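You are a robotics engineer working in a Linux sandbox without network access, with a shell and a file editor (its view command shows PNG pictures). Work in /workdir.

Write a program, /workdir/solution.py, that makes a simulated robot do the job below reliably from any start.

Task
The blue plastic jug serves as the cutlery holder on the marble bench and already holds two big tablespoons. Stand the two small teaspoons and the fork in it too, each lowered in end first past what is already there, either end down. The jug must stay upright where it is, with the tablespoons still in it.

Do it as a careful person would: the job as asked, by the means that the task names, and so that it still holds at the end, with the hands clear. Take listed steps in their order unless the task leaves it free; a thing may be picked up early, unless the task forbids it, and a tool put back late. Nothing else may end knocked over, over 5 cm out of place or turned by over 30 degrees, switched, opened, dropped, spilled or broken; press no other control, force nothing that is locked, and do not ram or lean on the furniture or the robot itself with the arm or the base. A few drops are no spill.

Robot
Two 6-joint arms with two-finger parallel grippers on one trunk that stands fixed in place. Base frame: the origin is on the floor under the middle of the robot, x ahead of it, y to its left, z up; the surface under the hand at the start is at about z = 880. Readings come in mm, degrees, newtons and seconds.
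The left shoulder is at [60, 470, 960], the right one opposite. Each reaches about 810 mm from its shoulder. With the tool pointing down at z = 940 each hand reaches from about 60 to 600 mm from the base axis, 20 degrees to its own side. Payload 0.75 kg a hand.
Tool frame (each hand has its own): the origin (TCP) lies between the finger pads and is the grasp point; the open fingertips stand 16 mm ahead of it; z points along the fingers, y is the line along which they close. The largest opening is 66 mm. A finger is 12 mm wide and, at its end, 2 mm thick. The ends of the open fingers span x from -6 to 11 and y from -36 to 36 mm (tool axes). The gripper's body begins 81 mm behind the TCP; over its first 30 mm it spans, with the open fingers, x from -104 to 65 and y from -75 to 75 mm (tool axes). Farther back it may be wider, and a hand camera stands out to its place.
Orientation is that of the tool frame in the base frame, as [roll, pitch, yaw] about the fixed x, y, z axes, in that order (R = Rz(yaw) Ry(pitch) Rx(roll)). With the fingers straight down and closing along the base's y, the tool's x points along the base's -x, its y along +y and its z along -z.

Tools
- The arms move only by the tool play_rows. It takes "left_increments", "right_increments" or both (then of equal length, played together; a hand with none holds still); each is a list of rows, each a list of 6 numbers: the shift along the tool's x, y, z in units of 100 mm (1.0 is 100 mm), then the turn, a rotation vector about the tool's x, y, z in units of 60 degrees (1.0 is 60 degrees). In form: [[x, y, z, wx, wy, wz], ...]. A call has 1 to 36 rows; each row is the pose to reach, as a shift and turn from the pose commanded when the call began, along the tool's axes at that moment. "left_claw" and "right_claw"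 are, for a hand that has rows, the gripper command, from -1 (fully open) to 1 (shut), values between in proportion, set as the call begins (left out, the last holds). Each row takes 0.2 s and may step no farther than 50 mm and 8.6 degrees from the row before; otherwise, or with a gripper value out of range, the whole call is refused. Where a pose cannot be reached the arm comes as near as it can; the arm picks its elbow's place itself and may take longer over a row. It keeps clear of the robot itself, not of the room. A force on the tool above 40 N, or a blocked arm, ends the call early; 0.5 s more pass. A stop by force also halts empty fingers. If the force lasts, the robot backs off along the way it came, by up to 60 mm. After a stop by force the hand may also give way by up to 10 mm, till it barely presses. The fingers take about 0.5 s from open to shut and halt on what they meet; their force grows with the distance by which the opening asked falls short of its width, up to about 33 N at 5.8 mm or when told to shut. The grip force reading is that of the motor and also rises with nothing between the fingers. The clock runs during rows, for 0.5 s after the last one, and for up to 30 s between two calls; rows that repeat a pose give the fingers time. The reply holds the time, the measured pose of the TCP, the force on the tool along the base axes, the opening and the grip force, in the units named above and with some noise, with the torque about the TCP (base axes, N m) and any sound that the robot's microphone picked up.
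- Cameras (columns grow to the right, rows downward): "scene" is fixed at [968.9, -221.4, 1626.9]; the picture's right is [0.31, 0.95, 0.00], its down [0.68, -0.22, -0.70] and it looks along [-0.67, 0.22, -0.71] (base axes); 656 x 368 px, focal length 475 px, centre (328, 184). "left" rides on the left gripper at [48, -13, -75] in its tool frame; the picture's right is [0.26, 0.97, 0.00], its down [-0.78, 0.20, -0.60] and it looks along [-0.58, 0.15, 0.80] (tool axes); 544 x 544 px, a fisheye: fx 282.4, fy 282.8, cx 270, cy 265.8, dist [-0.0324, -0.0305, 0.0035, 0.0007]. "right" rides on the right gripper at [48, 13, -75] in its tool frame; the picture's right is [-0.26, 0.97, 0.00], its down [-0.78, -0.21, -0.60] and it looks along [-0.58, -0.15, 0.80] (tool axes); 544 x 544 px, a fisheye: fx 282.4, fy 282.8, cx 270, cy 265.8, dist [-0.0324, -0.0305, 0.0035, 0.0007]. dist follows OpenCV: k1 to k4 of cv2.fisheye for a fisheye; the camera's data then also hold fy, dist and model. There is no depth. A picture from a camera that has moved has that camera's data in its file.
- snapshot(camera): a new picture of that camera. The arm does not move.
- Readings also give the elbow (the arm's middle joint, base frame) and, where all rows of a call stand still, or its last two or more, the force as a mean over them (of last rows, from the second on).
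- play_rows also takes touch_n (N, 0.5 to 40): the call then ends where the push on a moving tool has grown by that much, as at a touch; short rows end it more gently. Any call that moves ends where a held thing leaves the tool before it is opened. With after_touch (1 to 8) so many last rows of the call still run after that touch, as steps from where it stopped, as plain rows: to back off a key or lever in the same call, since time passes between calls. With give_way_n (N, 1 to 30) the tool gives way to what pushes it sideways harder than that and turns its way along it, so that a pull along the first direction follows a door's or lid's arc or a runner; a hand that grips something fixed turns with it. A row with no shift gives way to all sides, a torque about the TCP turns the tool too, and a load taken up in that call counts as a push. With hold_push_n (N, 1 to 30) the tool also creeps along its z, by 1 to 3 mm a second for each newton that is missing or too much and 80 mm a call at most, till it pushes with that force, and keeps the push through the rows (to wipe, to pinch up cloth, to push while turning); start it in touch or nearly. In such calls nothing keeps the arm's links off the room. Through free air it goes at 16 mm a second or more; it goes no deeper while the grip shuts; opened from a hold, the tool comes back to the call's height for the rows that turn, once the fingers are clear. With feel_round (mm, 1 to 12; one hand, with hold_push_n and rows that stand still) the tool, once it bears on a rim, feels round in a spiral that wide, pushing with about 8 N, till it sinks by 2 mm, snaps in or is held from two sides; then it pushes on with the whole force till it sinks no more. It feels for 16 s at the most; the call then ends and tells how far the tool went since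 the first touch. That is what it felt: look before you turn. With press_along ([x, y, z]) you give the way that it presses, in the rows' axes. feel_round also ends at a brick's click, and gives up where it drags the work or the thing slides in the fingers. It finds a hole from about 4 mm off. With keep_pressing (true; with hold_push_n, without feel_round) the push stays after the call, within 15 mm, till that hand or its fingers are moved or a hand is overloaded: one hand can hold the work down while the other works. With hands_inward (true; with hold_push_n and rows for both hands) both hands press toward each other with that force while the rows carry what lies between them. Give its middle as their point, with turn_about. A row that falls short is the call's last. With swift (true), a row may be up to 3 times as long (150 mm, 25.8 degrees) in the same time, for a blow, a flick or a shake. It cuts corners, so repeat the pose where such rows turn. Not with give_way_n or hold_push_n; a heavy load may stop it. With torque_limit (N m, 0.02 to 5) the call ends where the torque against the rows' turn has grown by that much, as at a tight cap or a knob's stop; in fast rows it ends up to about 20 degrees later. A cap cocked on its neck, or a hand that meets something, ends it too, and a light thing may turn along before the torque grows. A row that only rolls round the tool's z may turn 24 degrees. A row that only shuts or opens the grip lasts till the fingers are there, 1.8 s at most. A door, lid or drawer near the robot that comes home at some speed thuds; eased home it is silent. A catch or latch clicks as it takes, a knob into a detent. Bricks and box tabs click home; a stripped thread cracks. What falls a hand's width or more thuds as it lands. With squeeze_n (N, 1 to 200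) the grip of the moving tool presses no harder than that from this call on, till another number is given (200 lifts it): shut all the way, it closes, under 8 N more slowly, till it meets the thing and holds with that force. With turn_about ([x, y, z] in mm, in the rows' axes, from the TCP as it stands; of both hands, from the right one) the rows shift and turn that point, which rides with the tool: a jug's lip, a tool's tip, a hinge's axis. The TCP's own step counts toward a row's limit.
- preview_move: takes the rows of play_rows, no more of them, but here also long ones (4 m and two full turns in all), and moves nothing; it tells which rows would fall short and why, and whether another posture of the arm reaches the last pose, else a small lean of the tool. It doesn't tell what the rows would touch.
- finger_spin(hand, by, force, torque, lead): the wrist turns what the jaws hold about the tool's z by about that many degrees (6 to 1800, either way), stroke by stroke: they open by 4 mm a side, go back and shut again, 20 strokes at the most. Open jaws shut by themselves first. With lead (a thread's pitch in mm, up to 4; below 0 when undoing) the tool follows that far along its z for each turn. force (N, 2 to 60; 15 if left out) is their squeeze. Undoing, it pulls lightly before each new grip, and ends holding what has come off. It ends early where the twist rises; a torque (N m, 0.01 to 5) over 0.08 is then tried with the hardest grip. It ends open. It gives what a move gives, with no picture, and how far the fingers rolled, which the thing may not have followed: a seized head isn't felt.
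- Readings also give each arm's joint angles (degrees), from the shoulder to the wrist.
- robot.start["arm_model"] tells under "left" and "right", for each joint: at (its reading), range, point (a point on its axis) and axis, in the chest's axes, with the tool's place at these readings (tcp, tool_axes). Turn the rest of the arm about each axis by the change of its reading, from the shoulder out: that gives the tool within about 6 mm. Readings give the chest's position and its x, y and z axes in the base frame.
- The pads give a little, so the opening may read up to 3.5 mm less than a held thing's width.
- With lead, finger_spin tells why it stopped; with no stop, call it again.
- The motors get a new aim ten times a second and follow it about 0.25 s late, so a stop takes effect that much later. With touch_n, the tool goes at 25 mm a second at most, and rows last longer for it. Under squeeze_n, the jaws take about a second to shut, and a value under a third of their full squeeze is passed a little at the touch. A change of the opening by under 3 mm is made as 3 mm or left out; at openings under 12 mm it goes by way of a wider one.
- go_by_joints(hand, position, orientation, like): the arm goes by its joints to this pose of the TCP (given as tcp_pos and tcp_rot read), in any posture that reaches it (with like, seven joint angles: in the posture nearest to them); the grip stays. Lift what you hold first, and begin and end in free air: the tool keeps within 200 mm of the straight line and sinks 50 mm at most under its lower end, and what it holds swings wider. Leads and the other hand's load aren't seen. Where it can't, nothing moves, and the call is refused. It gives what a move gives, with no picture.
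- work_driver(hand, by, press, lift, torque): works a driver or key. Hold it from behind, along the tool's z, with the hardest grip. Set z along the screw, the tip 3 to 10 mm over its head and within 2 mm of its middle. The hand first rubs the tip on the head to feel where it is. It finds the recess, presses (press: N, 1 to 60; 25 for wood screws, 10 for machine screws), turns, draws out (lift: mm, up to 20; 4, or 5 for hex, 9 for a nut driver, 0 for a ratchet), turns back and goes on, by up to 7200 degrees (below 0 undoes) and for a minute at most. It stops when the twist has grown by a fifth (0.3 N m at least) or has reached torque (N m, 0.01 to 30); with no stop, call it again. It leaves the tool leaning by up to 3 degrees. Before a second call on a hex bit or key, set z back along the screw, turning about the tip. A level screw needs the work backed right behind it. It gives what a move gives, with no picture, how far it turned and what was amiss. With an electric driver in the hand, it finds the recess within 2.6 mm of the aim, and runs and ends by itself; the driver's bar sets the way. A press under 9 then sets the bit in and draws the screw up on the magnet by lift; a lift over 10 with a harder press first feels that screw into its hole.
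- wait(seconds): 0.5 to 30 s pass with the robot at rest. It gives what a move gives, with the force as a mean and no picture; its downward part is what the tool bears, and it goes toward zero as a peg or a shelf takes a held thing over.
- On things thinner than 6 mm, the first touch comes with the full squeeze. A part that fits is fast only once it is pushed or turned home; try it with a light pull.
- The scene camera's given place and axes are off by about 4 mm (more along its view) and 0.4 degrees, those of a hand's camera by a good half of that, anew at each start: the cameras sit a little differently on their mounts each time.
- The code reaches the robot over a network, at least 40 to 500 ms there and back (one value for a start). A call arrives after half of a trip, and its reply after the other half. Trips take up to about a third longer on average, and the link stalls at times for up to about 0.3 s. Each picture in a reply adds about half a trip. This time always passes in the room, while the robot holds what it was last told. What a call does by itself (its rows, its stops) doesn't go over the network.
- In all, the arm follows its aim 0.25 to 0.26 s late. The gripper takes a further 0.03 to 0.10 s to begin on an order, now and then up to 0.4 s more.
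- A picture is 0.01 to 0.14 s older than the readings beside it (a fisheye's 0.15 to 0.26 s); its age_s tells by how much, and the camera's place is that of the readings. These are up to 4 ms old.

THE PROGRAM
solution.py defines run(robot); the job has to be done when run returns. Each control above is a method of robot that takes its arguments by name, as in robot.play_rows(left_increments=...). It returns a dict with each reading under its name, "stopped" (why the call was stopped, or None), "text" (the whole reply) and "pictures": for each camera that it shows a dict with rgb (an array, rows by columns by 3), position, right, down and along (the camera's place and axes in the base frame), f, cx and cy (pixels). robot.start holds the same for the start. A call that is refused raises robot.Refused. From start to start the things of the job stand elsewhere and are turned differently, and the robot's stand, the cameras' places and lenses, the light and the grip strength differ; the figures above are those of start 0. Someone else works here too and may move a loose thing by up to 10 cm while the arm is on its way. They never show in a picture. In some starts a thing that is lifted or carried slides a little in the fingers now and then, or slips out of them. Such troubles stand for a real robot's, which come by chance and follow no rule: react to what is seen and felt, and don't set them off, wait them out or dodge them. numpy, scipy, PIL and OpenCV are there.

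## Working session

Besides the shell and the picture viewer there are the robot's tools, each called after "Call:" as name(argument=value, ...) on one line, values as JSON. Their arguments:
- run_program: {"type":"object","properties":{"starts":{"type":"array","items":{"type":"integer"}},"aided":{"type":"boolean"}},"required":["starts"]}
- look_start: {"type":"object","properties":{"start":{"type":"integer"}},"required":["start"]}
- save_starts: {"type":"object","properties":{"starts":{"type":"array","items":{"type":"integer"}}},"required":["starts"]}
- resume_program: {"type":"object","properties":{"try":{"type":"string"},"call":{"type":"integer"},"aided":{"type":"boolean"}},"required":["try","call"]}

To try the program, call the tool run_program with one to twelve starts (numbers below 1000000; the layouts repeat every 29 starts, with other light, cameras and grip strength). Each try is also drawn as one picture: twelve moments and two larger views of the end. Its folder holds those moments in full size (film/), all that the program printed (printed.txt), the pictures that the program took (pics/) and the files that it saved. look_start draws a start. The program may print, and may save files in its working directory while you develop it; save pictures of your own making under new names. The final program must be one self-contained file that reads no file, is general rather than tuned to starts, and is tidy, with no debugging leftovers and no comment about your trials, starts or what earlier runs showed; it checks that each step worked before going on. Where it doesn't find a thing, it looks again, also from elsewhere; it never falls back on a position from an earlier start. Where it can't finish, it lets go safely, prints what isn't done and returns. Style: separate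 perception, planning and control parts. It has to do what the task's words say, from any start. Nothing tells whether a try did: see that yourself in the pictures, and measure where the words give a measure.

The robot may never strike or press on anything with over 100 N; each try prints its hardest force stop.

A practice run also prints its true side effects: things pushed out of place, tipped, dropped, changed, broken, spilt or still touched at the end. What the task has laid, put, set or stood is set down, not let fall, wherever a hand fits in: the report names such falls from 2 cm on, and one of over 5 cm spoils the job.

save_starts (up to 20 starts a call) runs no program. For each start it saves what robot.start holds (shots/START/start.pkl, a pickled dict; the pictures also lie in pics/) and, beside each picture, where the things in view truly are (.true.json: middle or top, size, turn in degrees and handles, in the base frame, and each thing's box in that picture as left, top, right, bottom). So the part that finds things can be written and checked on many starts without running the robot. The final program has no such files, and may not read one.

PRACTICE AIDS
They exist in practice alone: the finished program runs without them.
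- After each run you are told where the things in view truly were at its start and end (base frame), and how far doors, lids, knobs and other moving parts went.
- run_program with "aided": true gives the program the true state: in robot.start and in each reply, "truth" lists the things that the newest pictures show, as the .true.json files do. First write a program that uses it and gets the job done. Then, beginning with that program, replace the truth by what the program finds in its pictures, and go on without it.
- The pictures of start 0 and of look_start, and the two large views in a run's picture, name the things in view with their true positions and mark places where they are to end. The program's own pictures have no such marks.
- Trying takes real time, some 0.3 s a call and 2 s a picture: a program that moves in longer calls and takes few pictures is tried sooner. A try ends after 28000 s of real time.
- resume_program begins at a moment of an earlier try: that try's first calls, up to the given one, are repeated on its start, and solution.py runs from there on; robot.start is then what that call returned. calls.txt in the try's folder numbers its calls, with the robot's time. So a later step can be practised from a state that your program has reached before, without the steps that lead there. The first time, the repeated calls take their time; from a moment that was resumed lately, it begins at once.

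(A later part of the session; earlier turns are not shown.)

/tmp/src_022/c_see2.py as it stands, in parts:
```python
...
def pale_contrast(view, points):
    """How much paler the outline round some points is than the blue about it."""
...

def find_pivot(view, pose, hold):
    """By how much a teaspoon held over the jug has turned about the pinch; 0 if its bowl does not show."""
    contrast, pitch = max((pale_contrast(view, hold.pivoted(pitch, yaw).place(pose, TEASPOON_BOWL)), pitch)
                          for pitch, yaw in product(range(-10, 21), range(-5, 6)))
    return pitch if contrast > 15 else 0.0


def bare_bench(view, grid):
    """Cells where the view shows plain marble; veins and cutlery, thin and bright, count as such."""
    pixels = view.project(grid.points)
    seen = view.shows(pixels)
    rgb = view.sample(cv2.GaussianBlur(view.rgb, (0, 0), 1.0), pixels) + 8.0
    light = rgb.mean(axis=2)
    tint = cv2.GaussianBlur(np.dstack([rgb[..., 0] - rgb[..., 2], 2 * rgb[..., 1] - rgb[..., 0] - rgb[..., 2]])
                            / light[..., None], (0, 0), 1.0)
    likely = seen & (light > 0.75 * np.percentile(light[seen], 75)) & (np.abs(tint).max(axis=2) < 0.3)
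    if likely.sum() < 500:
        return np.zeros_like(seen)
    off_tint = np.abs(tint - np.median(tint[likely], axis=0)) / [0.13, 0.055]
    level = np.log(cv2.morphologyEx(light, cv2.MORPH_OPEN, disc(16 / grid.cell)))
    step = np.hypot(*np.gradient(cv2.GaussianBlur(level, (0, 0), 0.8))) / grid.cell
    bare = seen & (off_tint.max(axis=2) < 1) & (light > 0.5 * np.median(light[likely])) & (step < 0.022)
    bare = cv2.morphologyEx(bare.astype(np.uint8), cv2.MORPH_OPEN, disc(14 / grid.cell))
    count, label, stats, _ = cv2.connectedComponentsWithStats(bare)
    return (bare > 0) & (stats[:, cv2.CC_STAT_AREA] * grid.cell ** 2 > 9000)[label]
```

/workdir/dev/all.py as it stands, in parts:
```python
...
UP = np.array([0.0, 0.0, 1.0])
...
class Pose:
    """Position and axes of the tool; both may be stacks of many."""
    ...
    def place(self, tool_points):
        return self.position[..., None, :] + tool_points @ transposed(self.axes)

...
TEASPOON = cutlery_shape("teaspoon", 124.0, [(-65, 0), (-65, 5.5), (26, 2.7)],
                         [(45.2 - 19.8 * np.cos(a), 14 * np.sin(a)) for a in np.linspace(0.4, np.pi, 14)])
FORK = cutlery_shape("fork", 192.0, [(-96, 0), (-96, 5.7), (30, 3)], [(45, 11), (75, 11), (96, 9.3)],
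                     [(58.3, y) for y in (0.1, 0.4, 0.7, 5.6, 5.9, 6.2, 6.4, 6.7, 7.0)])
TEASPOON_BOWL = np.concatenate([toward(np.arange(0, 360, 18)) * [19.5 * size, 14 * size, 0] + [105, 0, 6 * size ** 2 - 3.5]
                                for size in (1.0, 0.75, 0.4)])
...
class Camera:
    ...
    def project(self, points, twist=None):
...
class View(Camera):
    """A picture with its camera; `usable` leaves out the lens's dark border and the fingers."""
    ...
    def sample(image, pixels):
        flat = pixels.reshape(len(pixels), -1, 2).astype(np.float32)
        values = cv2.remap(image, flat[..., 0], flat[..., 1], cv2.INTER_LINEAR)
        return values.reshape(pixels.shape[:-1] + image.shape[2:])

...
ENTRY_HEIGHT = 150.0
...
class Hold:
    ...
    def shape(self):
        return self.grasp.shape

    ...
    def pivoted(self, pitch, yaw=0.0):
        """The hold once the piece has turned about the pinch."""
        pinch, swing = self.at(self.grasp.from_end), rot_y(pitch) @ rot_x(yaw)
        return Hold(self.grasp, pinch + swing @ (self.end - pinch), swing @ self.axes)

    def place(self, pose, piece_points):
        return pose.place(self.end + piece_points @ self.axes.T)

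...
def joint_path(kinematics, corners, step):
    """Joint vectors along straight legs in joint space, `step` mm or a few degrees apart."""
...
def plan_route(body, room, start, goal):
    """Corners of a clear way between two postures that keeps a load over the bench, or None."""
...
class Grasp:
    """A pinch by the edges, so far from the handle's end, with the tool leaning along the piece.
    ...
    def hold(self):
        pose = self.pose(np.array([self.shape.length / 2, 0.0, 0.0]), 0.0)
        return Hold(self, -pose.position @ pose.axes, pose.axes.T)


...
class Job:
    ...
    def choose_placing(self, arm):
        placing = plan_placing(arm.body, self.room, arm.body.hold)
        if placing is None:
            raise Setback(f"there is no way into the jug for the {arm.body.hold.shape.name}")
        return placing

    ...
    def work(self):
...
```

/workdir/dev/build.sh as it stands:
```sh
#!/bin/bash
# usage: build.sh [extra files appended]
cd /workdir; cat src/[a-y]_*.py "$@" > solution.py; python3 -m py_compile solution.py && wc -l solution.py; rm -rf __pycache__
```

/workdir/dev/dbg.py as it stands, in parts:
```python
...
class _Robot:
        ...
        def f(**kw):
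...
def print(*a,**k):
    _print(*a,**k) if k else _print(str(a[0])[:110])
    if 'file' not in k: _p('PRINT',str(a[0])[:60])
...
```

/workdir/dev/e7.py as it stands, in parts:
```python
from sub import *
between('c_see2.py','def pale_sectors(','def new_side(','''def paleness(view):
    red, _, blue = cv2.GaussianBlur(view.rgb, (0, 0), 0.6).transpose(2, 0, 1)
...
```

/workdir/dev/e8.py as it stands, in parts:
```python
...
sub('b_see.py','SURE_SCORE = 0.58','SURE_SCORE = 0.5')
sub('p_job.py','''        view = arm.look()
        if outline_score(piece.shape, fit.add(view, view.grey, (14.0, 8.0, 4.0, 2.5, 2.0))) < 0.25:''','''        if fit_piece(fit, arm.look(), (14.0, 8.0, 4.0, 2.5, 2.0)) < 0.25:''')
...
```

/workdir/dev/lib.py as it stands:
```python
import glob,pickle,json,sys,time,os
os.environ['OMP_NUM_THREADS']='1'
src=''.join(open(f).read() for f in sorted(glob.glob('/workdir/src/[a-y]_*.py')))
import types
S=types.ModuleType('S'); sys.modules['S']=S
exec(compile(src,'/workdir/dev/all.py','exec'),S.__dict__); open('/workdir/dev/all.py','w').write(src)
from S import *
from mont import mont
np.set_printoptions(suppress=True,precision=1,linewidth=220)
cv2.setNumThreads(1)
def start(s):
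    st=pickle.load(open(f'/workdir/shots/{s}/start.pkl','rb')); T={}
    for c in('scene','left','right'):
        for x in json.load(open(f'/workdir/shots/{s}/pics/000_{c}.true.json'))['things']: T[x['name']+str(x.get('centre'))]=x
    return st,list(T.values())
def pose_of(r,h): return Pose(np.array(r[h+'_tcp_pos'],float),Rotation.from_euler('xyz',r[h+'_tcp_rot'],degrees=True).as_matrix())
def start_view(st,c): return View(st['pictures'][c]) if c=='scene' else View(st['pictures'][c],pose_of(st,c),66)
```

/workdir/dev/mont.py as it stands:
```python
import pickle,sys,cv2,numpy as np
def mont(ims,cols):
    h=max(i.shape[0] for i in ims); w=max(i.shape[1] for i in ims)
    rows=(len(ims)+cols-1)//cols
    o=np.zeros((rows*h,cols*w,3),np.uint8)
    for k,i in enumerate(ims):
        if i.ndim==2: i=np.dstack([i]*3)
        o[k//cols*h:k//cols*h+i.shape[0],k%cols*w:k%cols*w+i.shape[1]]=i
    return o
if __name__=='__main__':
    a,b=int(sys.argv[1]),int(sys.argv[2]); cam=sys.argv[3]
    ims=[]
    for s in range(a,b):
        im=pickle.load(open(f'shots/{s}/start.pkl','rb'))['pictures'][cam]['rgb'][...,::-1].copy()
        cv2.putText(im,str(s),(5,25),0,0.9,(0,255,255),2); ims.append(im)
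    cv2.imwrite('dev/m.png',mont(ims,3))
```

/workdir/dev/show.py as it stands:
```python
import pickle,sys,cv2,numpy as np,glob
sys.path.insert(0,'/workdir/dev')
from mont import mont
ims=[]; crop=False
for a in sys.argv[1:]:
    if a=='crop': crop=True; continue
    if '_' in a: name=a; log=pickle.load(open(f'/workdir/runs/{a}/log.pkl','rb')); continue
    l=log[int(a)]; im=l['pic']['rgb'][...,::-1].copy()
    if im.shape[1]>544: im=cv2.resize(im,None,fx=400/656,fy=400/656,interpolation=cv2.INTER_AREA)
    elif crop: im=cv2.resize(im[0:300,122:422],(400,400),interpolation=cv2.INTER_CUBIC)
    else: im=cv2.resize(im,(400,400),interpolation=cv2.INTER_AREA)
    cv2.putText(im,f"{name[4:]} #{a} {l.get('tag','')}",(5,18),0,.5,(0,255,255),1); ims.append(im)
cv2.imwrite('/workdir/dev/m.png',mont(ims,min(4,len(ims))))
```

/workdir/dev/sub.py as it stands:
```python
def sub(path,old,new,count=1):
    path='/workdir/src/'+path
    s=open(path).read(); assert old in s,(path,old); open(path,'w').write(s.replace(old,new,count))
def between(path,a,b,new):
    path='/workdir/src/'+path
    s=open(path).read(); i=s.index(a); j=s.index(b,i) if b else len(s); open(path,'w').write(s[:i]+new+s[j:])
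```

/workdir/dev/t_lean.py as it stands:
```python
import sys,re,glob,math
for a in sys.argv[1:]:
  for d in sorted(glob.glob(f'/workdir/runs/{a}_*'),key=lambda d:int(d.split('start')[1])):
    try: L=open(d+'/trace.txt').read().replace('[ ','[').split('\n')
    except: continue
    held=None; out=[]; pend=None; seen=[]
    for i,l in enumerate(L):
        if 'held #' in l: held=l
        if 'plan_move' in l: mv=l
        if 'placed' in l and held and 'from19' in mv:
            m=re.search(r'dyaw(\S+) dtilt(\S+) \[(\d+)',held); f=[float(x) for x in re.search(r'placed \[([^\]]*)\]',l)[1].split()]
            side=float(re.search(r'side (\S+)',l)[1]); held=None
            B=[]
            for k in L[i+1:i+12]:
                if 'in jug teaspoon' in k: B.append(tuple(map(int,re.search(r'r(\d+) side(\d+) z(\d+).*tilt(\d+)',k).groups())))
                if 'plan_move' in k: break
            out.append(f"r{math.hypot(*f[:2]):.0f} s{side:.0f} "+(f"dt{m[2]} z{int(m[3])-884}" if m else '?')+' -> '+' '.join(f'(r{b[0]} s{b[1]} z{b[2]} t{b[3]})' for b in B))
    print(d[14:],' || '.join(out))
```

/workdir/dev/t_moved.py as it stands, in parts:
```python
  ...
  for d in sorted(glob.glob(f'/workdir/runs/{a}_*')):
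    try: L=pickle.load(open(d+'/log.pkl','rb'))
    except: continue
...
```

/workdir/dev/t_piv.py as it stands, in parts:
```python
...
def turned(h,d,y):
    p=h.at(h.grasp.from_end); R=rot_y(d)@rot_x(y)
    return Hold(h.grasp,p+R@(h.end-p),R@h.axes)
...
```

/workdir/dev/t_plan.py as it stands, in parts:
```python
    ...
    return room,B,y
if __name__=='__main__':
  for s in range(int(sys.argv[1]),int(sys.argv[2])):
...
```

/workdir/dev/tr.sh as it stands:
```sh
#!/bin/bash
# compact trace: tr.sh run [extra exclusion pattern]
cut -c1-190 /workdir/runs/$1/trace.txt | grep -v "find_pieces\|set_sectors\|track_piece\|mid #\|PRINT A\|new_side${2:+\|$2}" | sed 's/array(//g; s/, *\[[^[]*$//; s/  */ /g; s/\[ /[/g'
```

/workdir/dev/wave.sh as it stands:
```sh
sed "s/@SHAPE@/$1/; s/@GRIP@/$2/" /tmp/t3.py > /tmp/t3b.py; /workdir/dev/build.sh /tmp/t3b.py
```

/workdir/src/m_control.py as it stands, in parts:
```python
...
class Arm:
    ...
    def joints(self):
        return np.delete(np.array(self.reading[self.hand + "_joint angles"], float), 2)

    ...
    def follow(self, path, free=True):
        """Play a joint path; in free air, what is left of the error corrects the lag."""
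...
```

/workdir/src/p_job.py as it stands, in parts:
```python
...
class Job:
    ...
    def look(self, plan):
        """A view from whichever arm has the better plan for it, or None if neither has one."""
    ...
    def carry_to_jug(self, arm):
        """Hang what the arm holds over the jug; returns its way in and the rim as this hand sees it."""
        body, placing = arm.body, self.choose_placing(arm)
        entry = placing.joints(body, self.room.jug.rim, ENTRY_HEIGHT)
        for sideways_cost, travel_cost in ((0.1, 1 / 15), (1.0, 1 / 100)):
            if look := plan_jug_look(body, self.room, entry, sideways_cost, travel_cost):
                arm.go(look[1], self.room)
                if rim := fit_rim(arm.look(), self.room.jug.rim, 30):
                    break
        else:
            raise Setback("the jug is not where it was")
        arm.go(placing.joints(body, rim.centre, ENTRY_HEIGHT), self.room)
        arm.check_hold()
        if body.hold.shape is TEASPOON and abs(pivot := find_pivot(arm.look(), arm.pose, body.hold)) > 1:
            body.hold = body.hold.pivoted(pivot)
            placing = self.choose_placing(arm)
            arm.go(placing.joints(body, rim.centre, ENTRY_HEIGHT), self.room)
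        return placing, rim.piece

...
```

```bash
cd /workdir; python3 dev/t_lean.py 032 | cut -c1-170; python3 dev/sum.py 032 | cut -c1-170; dev/tr.sh 032_start101 "steps" | sed -n '22,48p' | cut -c1-170
```

```text
032_start12 r24 s50 dt-1 z0 -> (r35 s41 z945 t77) || r24 s220 dt-1 z0 -> (r36 s38 z945 t77) (r38 s235 z945 t80)
032_start26 r21 s90 dt-4 z1 -> (r35 s83 z945 t78) || r27 s210 dt0 z0 -> (r37 s226 z945 t80) (r35 s85 z945 t77)
032_start28 r27 s30 dt-0 z0 -> (r39 s12 z945 t80) || r24 s200 dt0 z-1 -> (r31 s243 z942 t93) (r39 s12 z945 t80)
032_start100 r21 s10 dt-2 z7 -> (r34 s5 z945 t75) || r18 s60 dt-1 z0 -> (r34 s3 z944 t75) (r34 s60 z945 t76)
032_start101 r21 s20 dt2 z5 -> (r37 s29 z945 t79) || r27 s90 dt1 z14 -> (r37 s29 z945 t79) (r30 s146 z941 t100)
032_start105 r24 s0 dt0 z-1 -> (r37 s14 z945 t79) || r21 s240 dt-2 z1 -> (r34 s246 z945 t76) (r37 s19 z945 t79)
032_start107 r21 s220 dt-1 z0 -> (r35 s227 z945 t76) || r27 s280 dt-2 z3 -> (r36 s291 z945 t78) (r35 s226 z945 t76)
032_start108 r21 s230 dt-2 z1 -> (r37 s234 z945 t78) || r27 s350 dt-1 z0 -> (r36 s233 z945 t78) (r30 s30 z942 t90)
12 r24 p6 dt-1 z0 e1|r24 p1 dt-1 z0 e3|r22 p dt-1 z-1 e-4
    end: t945 t945 f977 T moved [3, 5] [ 307] calls 201
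26 r21 p2 dt-4 z1 e5|r27 p0 dt0 z0 e6|r26 p dt-6 z1 e-2
    end: t942 t945 f978 T moved [6, 4] [ 345] calls 231
28 r27 p2 dt-0 z0 e-1|r24 p2 dt0 z-1 e-0|r26 p dt-0 z0 e1
    end: t942 t938 f978 T moved [5, 5] [ 377] calls 227
100 !teaspoon was lost from view.|r21 p10 dt-2 z7 e-2|r18 p0 dt-1 z0 e5|r26 p dt-3 z-1 e0
    end: t941 t945 f977 T moved [3, 7] [ 556] calls 285
101 r21 p1 dt2 z5 e8|r27 p-2 dt1 z14 e14|r22 p dt1 z7 e4
    end: t945 t941 f978 T moved [0, 0] [ 467] calls 308
105 r24 p1 dt0 z-1 e3|r21 p0 dt-2 z1 e4|r22 p dt1 z-1 e3
    end: t945 t945 f978 T moved [2, 2] [ 438] calls 277
107 r21 p-1 dt-1 z0 e5|r27 p4 dt-2 z3 e3|r17 p dt2 z-1 e-4
    end: t945 t945 f978 T moved [2, 3] [ 389] calls 272
108 r21 p0 dt-2 z1 e6|r27 p4 dt-1 z0 e1|r22 p dt-4 z-1 e-2
    end: t945 t940 f976 T moved [6, 4] [ 345] calls 230
[150] touch_down err [0.6 0.8 7.5] from [0.2 1.3 24.3]
[152] held #18 w 9.4 model [482.2 -18. 941.6] true-model [-1.2 4. 9.4] dyaw3 dtilt2 [889.0, 1013.0] jug []
[154] grip right 22.0 -> 22.4 F0.0 at [481.5 -23.6 992.4] [-16.3, -17.0, -5.6] q[48. 34. 58. -4. 59. -161.] 
[154] placed [19.7 7.2 4. ] side 20.0 swing [11.9 -10.7 0. ] c7.3
[160] fit_rim #19 ([447.3, -37.4, 998.5]), [-3.3, -1.5, -11.5])
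[160] in jug teaspoon r37 side29 z945 [883.0, 1007.0] tilt79
[160] in jug tablespoon r41 side184 z971 [880.0, 1061.0] tilt94
[160] in jug tablespoon r30 side204 z964 [884.0, 1045.0] tilt117
[173] plan_move left c10.4 from65 lean0 spin0 roll0 t(380,190,60)0.00 
[201] touch_down err [-0.5 -1.7 2.4] from [-0.6 0.5 9.9]
[203] grip left 0.0 -> 6.9 F20.9 at [508.4 188.4 897. ] [-7.3, 4.6, 6.3] q[32. 41. 60. 2. 82. -76.] 
[205] held #23 w 6.7 model [511.3 197.4 915.9] true-model [1.7 -1.4 -0.9] dyaw-0 dtilt-2 [911.0, 919.0] jug [449.0, -32.0]
[229] touch_down err [1.1 -0.3 1.3] from [0.9 0.2 14.2]
[230] grip left 22.0 -> 20.5 F0.1 at [384.6 192.2 897.6] [5.5, -2.9, 8.8] q[41. 19. 96. 0. 64. 101.] 
[236] plan_move right c5.4 from19 lean48.0 spin0.0 roll0.0 
[272] touch_down err [3.1 -0.4 -2.9] from [0.8 -0.7 13.7]
[274] grip right 0.0 -> 9.4 F21.3 at [368.2 136.6 894.5] [-3.1, -10.1, 3.8] q[64. 44. 66. -12. 23. 18.] 
[276] held #27 w 9.4 model [387.1 172.3 894.7] true-model [-10.1 1.7 6.3] dyaw3 dtilt-4 [897.0, 906.0] jug []
[286] fit_rim #28 ([446.7, -37.2, 996.6]), [-0.6, 0.3, -13.4])
[291] held #29 w 9.4 model [432. -14.4 1080.1] true-model [-1. 0.4 6.9] dyaw2 dtilt-2 [1025.0, 1150.0] jug [449.0, -32.0]
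[291] find_pivot #30 -2 
[292] rim #31 [444.7 -35.2 996.1] [-0.5 -0.5 -0. ] 11/21
[294] rim #32 [445.7 -36.4 999.9] [-1.3 -0.9 -0. ] 10/17
[296] rim #33 [446.9 -37.3 1000.7] [-1.7 -1.5 -0.1] 16/23
[298] rim #34 [447.3 -36.3 1001.7] [-1.2 -2.3 -0.2] 38/49
[300] held #35 w 9.4 model [438.1 -0.9 959.7] true-model [-0.1 3.9 5.3] dyaw3 dtilt0 [902.0, 1028.0] jug [449.0, -32.0]
[308] touch_down err [-1. 0.8 14. ] from [-1.6 -0. 22.6]
```

```bash
cd /workdir; cat > /tmp/t3.py <<'EOF'

np.set_printoptions(suppress=True, precision=1, linewidth=220)
import pickle
SHAPE=@SHAPE@
def run(robot):
    job=Job(robot); job.missing=Counter({SHAPE:1}); job.MAX_MOVES=3; LOG=[]
    def wave(arm):
        def show(tag):
            o=robot.snapshot(camera=arm.hand); P=arm.pose; h=arm.body.hold
            T=sorted([t for t in o.get('truth') or [] if t['name']==SHAPE.name],key=lambda t:np.linalg.norm(t['centre']-P.position))[:1]
            c=[((np.array(t['centre'])-P.position)@P.axes-h.end)@h.axes for t in T]
            dt=[round(t['tilt']-np.degrees(np.arccos((P.axes@h.axes)[2,2]))) for t in T]
            LOG.append(dict(pic=o['pictures'][arm.hand],pose=(P.position,P.axes),width=arm.width,tag=tag,truth=o.get('truth'),cam=arm.hand,grasp=(SHAPE.name,h.grasp.from_end,h.grasp.lean,0,0)))
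            if tag!='down': print(tag,arm.width,c and c[0].round(),dt,end=' | ')
        show('start'); q0=arm.joints
        placing=job.choose_placing(arm); entry=placing.joints(arm.body,job.room.jug.rim,ENTRY_HEIGHT+25)
        path=joint_path(arm.kinematics,plan_route(arm.body,job.room,q0,entry),24.0)
        try:
            for k in range(5):
                arm.follow(path); show('up'); arm.follow(path[::-1]); show('down')
        except Setback as s:
            print(str(s)[:80])
        pickle.dump(LOG,open('log.pkl','wb'))
        raise SystemExit
    job.stand_in_jug=wave
    try: job.work()
    except SystemExit: pass
EOF
dev/wave.sh FORK x
```

```text
1748 solution.py
```

Call:
run_program(starts=[107,101,26], aided=true)

```text
start 107: the program ran to its end; ended at 234 s after 99 calls; force stops 0; side effects: none; picture: runs/033_start107/film.png
truly, at the start (base frame, mm): teaspoon middle [294.0, 424.0, 883.0], turned 153.0 degrees; jug top [391.0, 79.0, 884.0], turned 15.0 degrees; teaspoon middle [311.0, 231.0, 883.0], turned -118.0 degrees; fork middle [321.0, -65.0, 884.0], turned 77.0 degrees; pomegranate half middle [573.0, -465.0, 916.0], turned 90.0 degrees; lemon half middle [573.0, -370.0, 911.0], turned 90.0 degrees; fruit board middle [620.0, -370.0, 888.0], turned -90.0 degrees; orange half middle [573.0, -275.0, 915.0], turned 90.0 degrees; pomegranate half middle [667.0, -465.0, 916.0], turned 90.0 degrees; lemon half middle [667.0, -370.0, 911.0], turned 90.0 degrees; drinking glass middle [690.0, -584.0, 933.0], turned 90.0 degrees; orange half middle [667.0, -275.0, 915.0], turned 90.0 degrees; top table linen drawer middle [583.0, -586.0, 754.0], slid to 0.0 (shut 0.0, open 580.0); soup bowl middle [620.0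, -720.0, 911.0], turned 90.0 degrees; dough ball middle [620.0, 450.0, 909.0], turned 90.0 degrees; dough ball middle [620.0, 525.0, 909.0], turned 90.0 degrees
truly, at the end (base frame, mm): teaspoon middle [294.0, 424.0, 883.0], turned 153.0 degrees; jug top [391.0, 79.0, 884.0], turned 15.0 degrees; teaspoon middle [311.0, 231.0, 883.0], turned -118.0 degrees; fork middle [284.0, -65.0, 884.0], turned -152.0 degrees; measuring jug middle [415.0, 85.0, 945.0], turned 15.0 degrees; tablespoon middle [430.0, 92.0, 971.0], turned 5.0 degrees; tablespoon middle [414.0, 98.0, 964.0], turned -64.0 degrees; clay dish middle [584.0, -88.0, 899.0], turned 90.0 degrees; tea glass middle [564.0, 50.0, 924.0], turned 90.0 degrees; arak glass middle [564.0, 130.0, 921.0], turned 90.0 degrees; orange half middle [573.0, -275.0, 915.0], turned 90.0 degrees; pomegranate half middle [573.0, -465.0, 916.0], turned 90.0 degrees; orange half middle [667.0, -275.0, 915.0], turned 90.0 degrees; walnut middle [724.0, -70.0, 900.0], turned 110.0 degrees; walnut middle [724.0, -122.0, 900.0], turned 130.0 degrees; lemon half middle [573.0, -370.0, 911.0], turned 90.0 degrees
truly, parts that move: top table linen drawer slides from 0 (shut) to 580 (open) mm: 0 at the start, 0 to 0 on the way, 0 at the end
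Setback: the right arm stopped: stopped in row 2 (right hand): the held thing left the tool; the commanded pose is now the measured one.
start 7.3 [89.  1.  1.] [0] | up 7.3 [87.  0.  0.] [4] | up 6.8 [80.  0. -2.] [9] | up 6.6 [76.  0. -1.] [10] | up 6.2 [68. -0. -1.] [18] | up 6.0 [65. -1.  0.] [18] | the left arm stopped: stopped in row 4 (left hand): the held thing left the tool

start 101: the program ran to its end; ended at 193 s after 90 calls; force stops 0; side effects: fork is still touched; picture: runs/033_start101/film.png
truly, at the start (base frame, mm): teaspoon middle [417.0, 223.0, 883.0], turned -29.0 degrees; teaspoon middle [514.0, 193.0, 883.0], turned 161.0 degrees; fork middle [451.0, -264.0, 884.0], turned 162.0 degrees; tablespoon middle [408.0, -36.0, 971.0], turned 171.0 degrees; tablespoon middle [422.0, -44.0, 964.0], turned 102.0 degrees; measuring jug middle [424.0, -32.0, 945.0], turned -179.0 degrees; coffee cup middle [632.0, 130.0, 906.0], turned 90.0 degrees; dough ball middle [620.0, 275.0, 909.0], turned 90.0 degrees; tea glass middle [632.0, -50.0, 924.0], turned 90.0 degrees; arak glass middle [632.0, 30.0, 921.0], turned 90.0 degrees; dough ball middle [620.0, 350.0, 909.0], turned 90.0 degrees; dough board middle [620.0, 350.0, 886.0], turned -90.0 degrees; clay dish middle [652.0, -188.0, 899.0], turned 90.0 degrees; dough ball middle [620.0, 425.0, 909.0], turned 90.0 degrees; orange half middle [573.0, -375.0, 915.0], turned 90.0 degrees; coffee bean beaker middle [720.0, 149.0, 923.0], turned -90.0 degrees
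truly, at the end (base frame, mm): teaspoon middle [417.0, 223.0, 883.0], turned -29.0 degrees; teaspoon middle [514.0, 193.0, 883.0], turned 161.0 degrees; fork middle [384.0, -339.0, 950.0], turned -147.0 degrees; orange half middle [573.0, -375.0, 915.0], turned 90.0 degrees; lemon half middle [573.0, -470.0, 911.0], turned 90.0 degrees; fruit board middle [620.0, -470.0, 888.0], turned -90.0 degrees; tablespoon middle [422.0, -44.0, 964.0], turned 102.0 degrees; tablespoon middle [408.0, -36.0, 971.0], turned 171.0 degrees; orange half middle [667.0, -375.0, 915.0], turned 90.0 degrees; measuring jug middle [424.0, -32.0, 945.0], turned -179.0 degrees; pomegranate half middle [573.0, -565.0, 916.0], turned 90.0 degrees; clay dish middle [652.0, -188.0, 899.0], turned 90.0 degrees; lemon half middle [667.0, -470.0, 911.0], turned 90.0 degrees; pomegranate half middle [667.0, -565.0, 916.0], turned 90.0 degrees; tea glass middle [632.0, -50.0, 924.0], turned 90.0 degrees; dough cloth middle [369.0, 742.0, 883.0], its own corners [[278.0, 821.0, 881.0], [278.0, 814.0, 883.0], [283.0, 814.0, 884.0], [289.0, 818.0, 886.0]], 27% lying open
start 7.5 [82.  2. -0.] [1] | up 7.5 [83. -3.  0.] [2] | up 7.4 [81. -3. -2.] [4] | up 7.2 [80. -4. -4.] [12] | up 7.0 [78. -3. -4.] [12] | up 7.0 [75. -4. -4.] [14] |

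start 26: the program ran to its end; ended at 201 s after 99 calls; force stops 0; side effects: fork is still touched; fork does not stay where it was left; picture: runs/033_start26/film.png
truly, at the start (base frame, mm): teaspoon middle [327.0, 375.0, 883.0], turned -178.0 degrees; teaspoon middle [494.0, 275.0, 883.0], turned 173.0 degrees; fork middle [453.0, -139.0, 884.0], turned 62.0 degrees; tablespoon middle [381.0, 164.0, 971.0], turned -78.0 degrees; measuring jug middle [372.0, 178.0, 945.0], turned -69.0 degrees; tablespoon middle [384.0, 180.0, 964.0], turned -147.0 degrees; coffee cup middle [640.0, 279.0, 906.0], turned 90.0 degrees; tea glass middle [640.0, 99.0, 924.0], turned 90.0 degrees; dough ball middle [670.0, 375.0, 909.0], turned 90.0 degrees; clay dish middle [660.0, -39.0, 899.0], turned 90.0 degrees; arak glass middle [640.0, 179.0, 921.0], turned 90.0 degrees; dough ball middle [670.0, 450.0, 909.0], turned 90.0 degrees; dough board middle [670.0, 450.0, 886.0], turned -90.0 degrees; dough ball middle [670.0, 525.0, 909.0], turned 90.0 degrees; orange half middle [623.0, -275.0, 915.0], turned 90.0 degrees
truly, at the end (base frame, mm): teaspoon middle [327.0, 375.0, 883.0], turned -178.0 degrees; teaspoon middle [494.0, 275.0, 883.0], turned 173.0 degrees; fork middle [417.0, -137.0, 933.0], turned -163.0 degrees; clay dish middle [660.0, -39.0, 899.0], turned 90.0 degrees; orange half middle [623.0, -275.0, 915.0], turned 90.0 degrees; tablespoon middle [383.0, 165.0, 970.0], turned -100.0 degrees; measuring jug middle [372.0, 178.0, 945.0], turned -69.0 degrees; tea glass middle [640.0, 99.0, 924.0], turned 90.0 degrees; lemon half middle [623.0, -370.0, 911.0], turned 90.0 degrees; orange half middle [717.0, -275.0, 915.0],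 turned 90.0 degrees; fruit board middle [670.0, -370.0, 888.0], turned -90.0 degrees; arak glass middle [640.0, 179.0, 921.0], turned 90.0 degrees; walnut middle [800.0, -73.0, 900.0], turned 130.0 degrees; walnut middle [800.0, -21.0, 900.0], turned 110.0 degrees; lemon half middle [717.0, -370.0, 911.0], turned 90.0 degrees; walnut tray middle [800.0, -21.0, 888.0], turned -90.0 degrees
start 7.4 [88.  6.  5.] [-1] | up 7.4 [94. -2.  2.] [-2] | up 7.4 [94. -2.  2.] [-2] | up 7.4 [94. -2.  1.] [-2] | up 7.4 [94. -2.  1.] [-1] | up 7.4 [93. -3.  2.] [-1] |
```

```bash
cd /workdir/dev; cat > t_tail.py <<'EOF'
from lib import *
def cases():
    for d in sorted(glob.glob('/workdir/runs/033_*'))+sorted(glob.glob('/workdir/runs/032_*'))+sorted(glob.glob('/workdir/runs/02[01]_*')):
        try: L=pickle.load(open(d+'/log.pkl','rb'))
        except Exception: continue
        for i,l in enumerate(L):
            g=l.get('grasp')
            if not g or g[0]!='fork' or g[1]!=68 or g[2]<37 or g[3]: continue
            P=Pose(*l['pose']); h=Grasp(FORK,68.0,g[2]).hold()
            if (P.axes@h.axes)[2,0]>-0.7 or P.position[2]<1100: continue
            T=sorted([t for t in l['truth'] or [] if t['name']=='fork'],key=lambda t:np.linalg.norm(t['centre']-P.position))[:1]
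            tr=T and (round(T[0]['tilt']-np.degrees(np.arccos((P.axes@h.axes)[2,2]))),round(96-(((np.array(T[0]['centre'])-P.position)@P.axes-h.end)@h.axes)[0]))
            yield d[14:].replace('_start','/')+f'#{i}',View(l['pic'],P,l['width']),P,h,tr
if __name__=='__main__':
    ims=[]
    for k,(n,v,P,h,tr) in enumerate(cases()):
        if k not in (0,2,4,5,6,8,10,12): continue
        im=v.rgb[...,::-1].astype(np.uint8).copy()
        for z,c in((1.5,(0,255,0)),(-1.5,(0,0,255))):
            pts=np.array([(60,4.4,z),(0,5.7,z),(0,-5.7,z),(60,-4.4,z)]); pts=np.concatenate([np.linspace(a,b,15) for a,b in zip(pts,pts[1:])])
            cv2.polylines(im,[np.round(v.project(h.place(P,pts))).astype(np.int32)],False,c,1)
        im=im[0:330,100:440].copy(); cv2.putText(im,f'{n} {tr}',(5,320),0,.5,(0,255,255),1); ims.append(im)
    print(k+1); cv2.imwrite('m.png',mont(ims,4))
EOF
python3 t_tail.py
```

```text
33
```

View /workdir/dev/m.png

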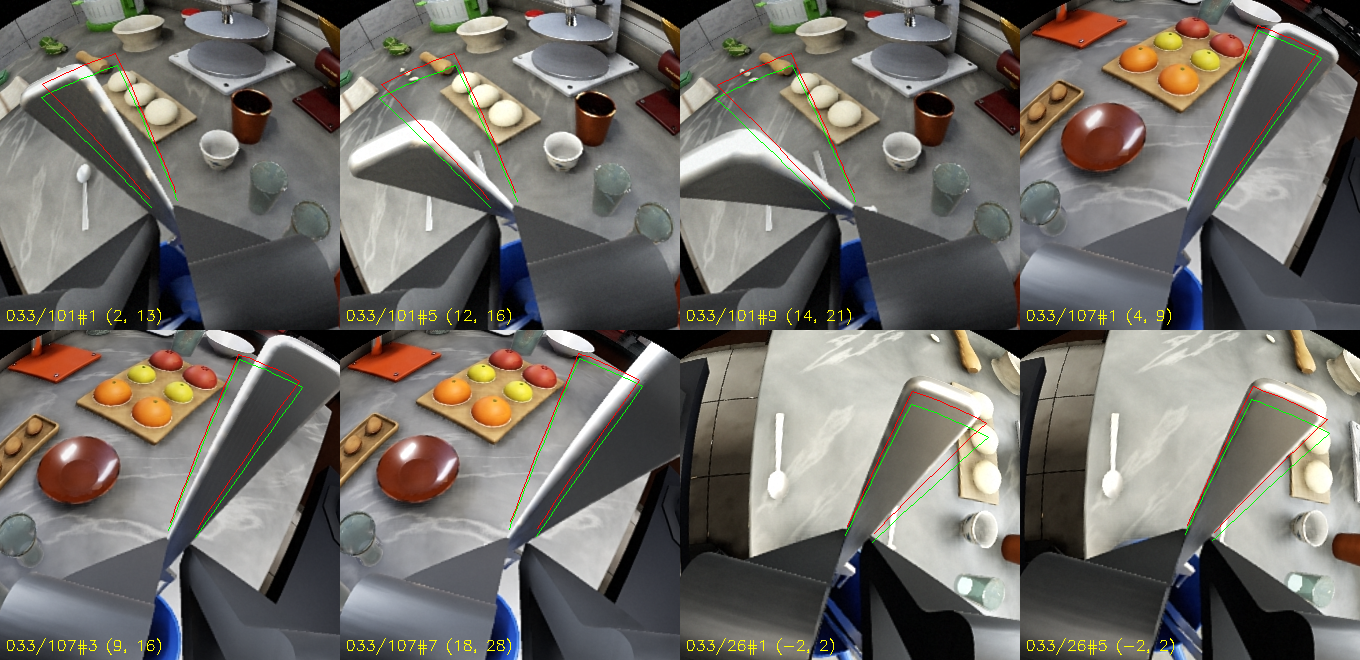

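```bash
cd /workdir/dev; cat > t_tail2.py <<'EOF'
from t_tail import *
def tail_fit(view, pose, hold):
    down, right = np.gradient(cv2.GaussianBlur(view.grey, (0, 0), 1.2))
    slope = right + 1j * down
    edges = slope ** 2 / (np.abs(slope) ** 2 + C ** 2) * view.usable
    edges = cv2.GaussianBlur(np.dstack([edges.real, edges.imag]).astype(np.float32), (0, 0), SG)
    tail = FORK.points[:, 0] < 48 - FORK.length / 2
    points = FORK.points[tail] + np.outer(FORK.length / 2 - np.arange(-12, 29, 1.5), [1, 0, 0])[:, None]
    ahead = points + 0.1 * np.cross(UP, FORK.normals[tail])
    fits = []
    for pitch, yaw in product(range(-8, 27), np.arange(-3, 3.1, 0.75)):
        at, beside = (view.project(hold.pivoted(pitch, yaw).place(pose, part)) for part in (points, ahead))
        way = (beside - at) @ [1, 1j]
        sc = -(view.sample(edges, at) @ [1, 1j] * np.conj(way / np.abs(way)) ** 2).real.mean(axis=1)
        fits.append((sc.max(), pitch, yaw, -12+1.5*sc.argmax()))
    return fits
C,SG=float(sys.argv[1]),float(sys.argv[2]); ims=[]
for n,v,P,h,tr in cases():
    t=time.time(); F=tail_fit(v,P,h); b=max(F); alt=max(f for f in F if abs(f[1]-b[1])>4)
    print(f'{n:12s} true {tr} fit p{b[1]} s{b[3]:.0f} y{b[2]:.1f} sc{b[0]:.2f} alt p{alt[1]} {alt[0]:.2f}')
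print(time.time()-t)
EOF
python3 t_tail2.py 2 2.5
```

```text
033/101#1    true (2, 13) fit p3 s3 y-3.0 sc0.57 alt p8 0.47
033/101#3    true (4, 15) fit p5 s3 y-3.0 sc0.63 alt p10 0.45
033/101#5    true (12, 16) fit p12 s6 y-3.0 sc0.67 alt p7 0.28
033/101#7    true (12, 18) fit p12 s8 y-3.0 sc0.66 alt p-3 0.29
033/101#9    true (14, 21) fit p14 s10 y-1.5 sc0.65 alt p5 0.35
033/107#1    true (4, 9) fit p2 s3 y3.0 sc0.76 alt p7 0.60
033/107#3    true (9, 16) fit p6 s8 y3.0 sc0.58 alt p19 0.39
033/107#5    true (10, 20) fit p8 s8 y3.0 sc0.58 alt p21 0.40
033/107#7    true (18, 28) fit p16 s10 y2.2 sc0.59 alt p-8 0.38
033/107#9    true (18, 31) fit p16 s10 y3.0 sc0.58 alt p21 0.39
033/26#1     true (-2, 2) fit p-5 s-2 y-0.8 sc0.71 alt p1 0.49
033/26#3     true (-2, 2) fit p-4 s-2 y0.0 sc0.72 alt p1 0.47
033/26#5     true (-2, 2) fit p-5 s-3 y0.8 sc0.71 alt p0 0.57
033/26#7     true (-1, 2) fit p-4 s-2 y0.0 sc0.71 alt p1 0.46
033/26#9     true (-1, 3) fit p-4 s-2 y0.0 sc0.70 alt p1 0.46
032/100#47   true (1, 10) fit p-2 s3 y3.0 sc0.61 alt p3 0.49
032/101#49   true (2, 14) fit p0 s3 y-2.2 sc0.63 alt p8 0.42
032/105#42   true (1, 1) fit p-6 s-8 y-3.0 sc0.64 alt p-1 0.45
032/107#41   true (3, 12) fit p1 s4 y3.0 sc0.63 alt p6 0.47
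032/108#37   true (-3, -4) fit p3 s3 y-2.2 sc0.48 alt p8 0.35
032/12#39    true (-1, -2) fit p-6 s-2 y-2.2 sc0.81 alt p-1 0.74
032/26#37    true (-3, 3) fit p-5 s0 y-0.8 sc0.74 alt p5 0.48
032/28#39    true (1, 6) fit p-4 s0 y-3.0 sc0.76 alt p1 0.61
020/21#43    true (-3, 3) fit p-2 s3 y-0.8 sc0.64 alt p-8 0.58
020/22#43    true (1, -2) fit p0 s-3 y-0.8 sc0.84 alt p-5 0.75
020/22#55    true (2, -5) fit p1 s-6 y-2.2 sc0.82 alt p6 0.62
020/23#58    true (2, 4) fit p-1 s4 y-1.5 sc0.64 alt p-6 0.58
020/25#43    true (1, 9) fit p-3 s-2 y-3.0 sc0.68 alt p2 0.58
020/28#37    true (1, 6) fit p-3 s0 y-2.2 sc0.82 alt p-8 0.60
021/22#48    true (1, -5) fit p1 s-4 y-3.0 sc0.80 alt p6 0.69
021/31#53    true (0, 2) fit p-4 s-3 y3.0 sc0.70 alt p1 0.65
021/39#46    true (1, 3) fit p-2 s-3 y-1.5 sc0.49 alt p-8 0.46
021/54#44    true (-1, 4) fit p-1 s-2 y-0.8 sc0.71 alt p-6 0.63
0.11322641372680664
```

```bash
cd /workdir/dev; sed -i 's/np.arange(-3, 3.1, 0.75)/np.arange(-7, 7.1, 1.0)/; s/points = FORK.points\[tail\] + np.outer/points = FORK.points[tail] + [0,0,float(sys.argv[3])] + float(sys.argv[4])*FORK.normals[tail] + np.outer/' t_tail2.py
cat >> t_tail2.py <<'EOF'
EOF
for a in "2 2.5 0 0" "2 2.5 -1.5 0" "2 2.5 -1 0.4" "3 2 -1.5 0"; do echo "== $a"; python3 t_tail2.py $a | awk '/true/{gsub(/[(,p]/,"",$3); gsub(/p/,"",$6); gsub(/y/,"",$8); d=$6-$3; s+=d; q+=d*d; n++; printf "%s/%s/%d ",$3,$6,$8} END{printf "\nmean %.1f sd %.1f\n", s/n, sqrt(q/n-s*s/n/n)}'; done
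```

```text
== 2 2.5 0 0
2/0/-7 4/2/-6 12/11/-5 12/11/-5 14/14/-2 4/-1/5 9/5/4 10/7/4 18/15/4 18/15/4 -2/-4/-1 -2/-4/0 -2/-3/0 -1/-4/0 -1/-4/0 1/-3/4 2/-2/-4 1/-1/-5 3/0/4 -3/-1/-6 -1/-7/-3 -3/-7/0 1/-5/-4 -3/-5/-2 1/0/-1 2/1/-2 2/-1/-1 1/-5/-5 1/-3/-2 1/1/-3 0/-4/3 1/-2/-1 -1/-1/-1 
mean -2.6 sd 1.8
== 2 2.5 -1.5 0
2/3/-6 4/3/-6 12/13/-4 12/13/-4 14/15/-2 4/0/6 9/6/4 10/8/4 18/17/3 18/17/3 -2/-3/-1 -2/-3/0 -2/-2/0 -1/-3/1 -1/-2/0 1/-2/4 2/1/-3 1/-3/-4 3/1/5 -3/0/-6 -1/-5/-3 -3/-4/0 1/-3/-4 -3/-1/-1 1/1/-1 2/2/-3 2/1/-1 1/-3/-5 1/-2/-3 1/2/-4 0/1/1 1/1/-2 -1/-1/0 
mean -1.0 sd 1.9
== 2 2.5 -1 0.4
2/0/-7 4/2/-7 12/12/-5 12/12/-5 14/14/-4 4/-1/6 9/3/6 10/6/6 18/15/5 18/16/4 -2/-5/0 -2/-7/2 -2/-6/2 -1/-7/2 -1/-4/1 1/-8/7 2/-3/-6 1/-5/-3 3/-1/6 -3/0/-6 -1/-8/-4 -3/-8/1 1/-7/-6 -3/-7/-4 1/-2/-3 2/1/-3 2/-4/-3 1/-7/-7 1/-6/-5 1/-2/-6 0/-7/5 1/-4/0 -1/-3/1 
mean -4.0 sd 2.7
== 3 2 -1.5 0
2/3/-6 4/3/-6 12/13/-4 12/13/-4 14/15/-3 4/0/6 9/6/4 10/8/5 18/17/3 18/17/3 -2/-3/-1 -2/-3/0 -2/-2/0 -1/-1/0 -1/-2/0 1/-2/4 2/1/-3 1/-3/-4 3/1/5 -3/2/-5 -1/-5/-3 -3/-3/-1 1/-3/-4 -3/-1/-1 1/1/-1 2/2/-3 2/0/-2 1/-6/-7 1/-2/-3 1/2/-4 0/1/1 1/1/-2 -1/2/-2 
mean -0.9 sd 2.3
```

```bash
cd /workdir; python3 - <<'EOF'
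import sys; sys.path.insert(0,'/workdir/dev')
from sub import *
between('c_see2.py','def find_pivot(','def bare_bench','''def pivot_by_bowl(view, pose, hold):
    contrast, pitch = max((pale_contrast(view, hold.pivoted(pitch, yaw).place(pose, TEASPOON_BOWL)), pitch)
                          for pitch, yaw in product(range(-10, 21), range(-5, 6)))
    return pitch if contrast > 15 and abs(pitch) > 1 else 0


def pivot_by_handle(view, pose, hold):
    """Edges of either sign count, so their directions are doubled, as the squares of complex numbers."""
    down, right = np.gradient(cv2.GaussianBlur(view.grey, (0, 0), 1.2))
    edges = (right + 1j * down) ** 2 / (right ** 2 + down ** 2 + 4.0) * view.usable
    edges = cv2.GaussianBlur(np.dstack([edges.real, edges.imag]).astype(np.float32), (0, 0), 2.5)
    points = hold.shape.points + [hold.shape.length / 2, 0.0, -1.5]
    near_end = points[:, 0] < 48
    points = points[near_end] - np.outer(np.arange(-12, 29, 1.5), [1, 0, 0])[:, None]
    outlines = points, points + 0.1 * np.cross(UP, hold.shape.normals[near_end])

    def support(turned):
        at, ahead = (view.project(turned.place(pose, outline)) for outline in outlines)
        along = np.angle((ahead - at) @ [1, 1j])
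        return np.max(-(view.sample(edges, at) @ [1, 1j] * np.exp(-2j * along)).real.mean(axis=1))

    score, pitch = max((support(hold.pivoted(pitch, yaw)), pitch) for pitch, yaw in product(range(-8, 27), range(-7, 8)))
    return pitch if score > 0.4 and pitch > 4 else 0


def find_pivot(view, pose, hold):
    """By how much a piece held over the jug has turned about the pinch; 0 if that does not show.

    A teaspoon's bowl shows against the jug's blue; of the fork, the handle's end is near the camera.
    """
    return (pivot_by_bowl if hold.shape is TEASPOON else pivot_by_handle)(view, pose, hold)


''')
sub('p_job.py','if body.hold.shape is TEASPOON and abs(pivot := find_pivot(arm.look(), arm.pose, body.hold)) > 1:','if pivot := find_pivot(arm.look(), arm.pose, body.hold):')
EOF
cd dev; cat > t_tail3.py <<'EOF'
from t_tail import *
print([(tr[0],find_pivot(v,P,h)) for n,v,P,h,tr in cases()])
EOF
python3 t_tail3.py; cd ..; dev/tr.sh 032_start100 "steps\|rim #\|in jug" | sed -n '1,22p' | cut -c1-170; grep -n "track_piece" runs/032_start100/trace.txt | head -8 | cut -c1-150
```

```text
[(2, 0), (4, 0), (12, 13), (12, 13), (14, 15), (4, 0), (9, 6), (10, 8), (18, 17), (18, 17), (-2, 0), (-2, 0), (-2, 0), (-1, 0), (-1, 0), (1, 0), (2, 0), (1, 0), (3, 0), (-3, 0), (-1, 0), (-3, 0), (1, 0), (-3, 0), (1, 0), (2, 0), (2, 0), (1, 0), (1, 0), (1, 0), (0, 0), (1, 0), (-1, 0)]
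[29] plan_move left c9.2 from65 lean0 spin0 roll0 t(410,460,45)0.00 
[60] touch_down err [0.1 -1.1 3.2] from [-0.7 -1.3 13.8]
[63] grip left 0.0 -> 6.7 F33.2 at [322.2 327.9 895.6] [-1.7, 0.7, 14.6] q[30. -2. 126. -2. 56. 102.] 
[65] held #5 w 6.7 model [314.8 326.8 918.8] true-model [-1.8 -5.8 0.2] dyaw4 dtilt-2 [915.0, 923.0] jug []
[89] touch_down err [1.2 0.3 0.1] from [0.5 0.6 13. ]
[91] grip left 22.0 -> 21.4 F0.1 at [415. 462. 896.4] [0.7, -0.7, 3.8] q[1. 7. 114. 0. 58. 46.] 
[98] plan_move left c5.6 from19 lean48.0 spin0.0 roll0.0 
[111] PRINT Setback: the teaspoon was lost from view.
[136] plan_move left c7.3 from19 lean48.0 spin0.0 roll0.0 
[172] touch_down err [0.8 0.1 -4.1] from [0. 1.1 14.1]
[174] grip left 0.0 -> 9.6 F32.7 at [381.8 418.5 901.4] [2.0, -5.4, 10.6] q[38. 4. 136. -65. 59. 128.] 
[177] held #14 w 9.3 model [414.3 453.5 933.3] true-model [-7.3 -1.5 -8.3] dyaw2 dtilt1 [916.0, 934.0] jug []
[197] held #16 w 8.6 model [471.7 110.4 1088.4] true-model [0.3 -1.4 14.6] dyaw1 dtilt8 [1040.0, 1166.0] jug []
[197] find_pivot #17 10 
[237] touch_down err [-0.1 -3.3 -1.5] from [-1.4 -2.6 24.2]
[239] held #22 w 8.6 model [476.6 104.1 939.4] true-model [-0.6 -3.1 11.6] dyaw2 dtilt-2 [891.0, 1012.0] jug []
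[242] grip left 22.0 -> 21.8 F0.0 at [476.1 102.4 991.3] [-12.1, 11.8, -3.8] q[48. 36. 52. -17. 84. -123.] 
[242] placed [20.7 3.6 4. ] side 10.0 swing [-11.1 -11.5 0. ] c4.1
[253] plan_move left c8.8 from19 lean48.0 spin0.0 roll0.0 
[294] touch_down err [-0.8 -2.4 -2.9] from [-1.6 -1. 13.4]
[296] grip left 0.0 -> 9.9 F33.1 at [328.6 213.6 899.2] [-1.0, -2.0, 5.0] q[63. 1. 139. -85. 38. 119.] 
[299] held #27 w 9.9 model [375. 208.2 932.4] true-model [-1. 1.8 -0.4] dyaw3 dtilt-4 [928.0, 935.0] jug [442.0, 101.0]
8:[   38] track_piece #3 0.64 [321.  325.3 880.4  71.4  -1.5   0.7   0. ] 
9:[   41] track_piece mid #4 0.69 [321.9 325.2 880.8  72.   -1.6   0.2   0.7] 
19:[  108] track_piece #7 0.42 [411.8 459.2 889.4  46.2  -1.5   2.    0.1] 
20:[  111] track_piece mid #8 0.32 [416.6 454.1 889.8  43.8  -3.    0.6  -2.3] 
29:[  145] track_piece #12 0.52 [411.6 458.7 888.7  46.3  -1.8   2.1   0.1] 
30:[  149] track_piece mid #13 0.34 [416.3 453.8 890.3  45.1  -3.5  -0.2  -1. ] 
56:[  269] track_piece #25 0.58 [381.6 210.1 880.6 347.3   0.1   3.1  -0. ] 
57:[  272] track_piece mid #26 0.48 [378.9 204.  887.2 347.   -3.    2.3  -0.5] 
```

```bash
cd /workdir; python3 dev/show.py crop 032_start100 7 8 12 13; python3 - <<'EOF'
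import pickle
L=pickle.load(open('/workdir/runs/032_start100/log.pkl','rb'))
for i in (7,8,13): print([(t['centre'],t['yaw']) for t in L[i]['truth'] if t['name']=='teaspoon'],L[i]['pose'][0])
EOF
grep -h "track_piece" runs/02[0-2]*/trace.txt runs/032*/trace.txt | awk '{m=($0~/mid/); for(i=1;i<=NF;i++) if($i~/^#/) s=$(i+1); b=int(s*20)/20; c[m" "b]++} END{for(k in c) print k,c[k]}' | sort -k1,1n -k2,2n | tr '\n' '|'
```

```text
[([409.0, 456.0, 883.0], -41.0), ([374.0, 206.0, 883.0], -100.0)] [ 360.   410.2 1001.5]
[([409.0, 456.0, 883.0], -41.0), ([374.0, 206.0, 883.0], -100.0)] [376.7 424.  949. ]
[([409.0, 456.0, 883.0], -41.0), ([374.0, 206.0, 883.0], -100.0)] [376.9 420.5 950.9]
0 0.1 1|0 0.25 1|0 0.3 1|0 0.4 4|0 0.45 4|0 0.5 12|0 0.55 18|0 0.6 14|0 0.65 17|0 0.7 24|0 0.75 31|0 0.8 39|0 0.85 26|0 0.9 2|1 0.3 2|1 0.35 9|1 0.4 17|1 0.45 18|1 0.5 20|1 0.55 22|1 0.6 15|1 0.65 19|1 0.7 16|1 0.75 25|1 0.8 16|1 0.85 10|1 0.9 1|
```

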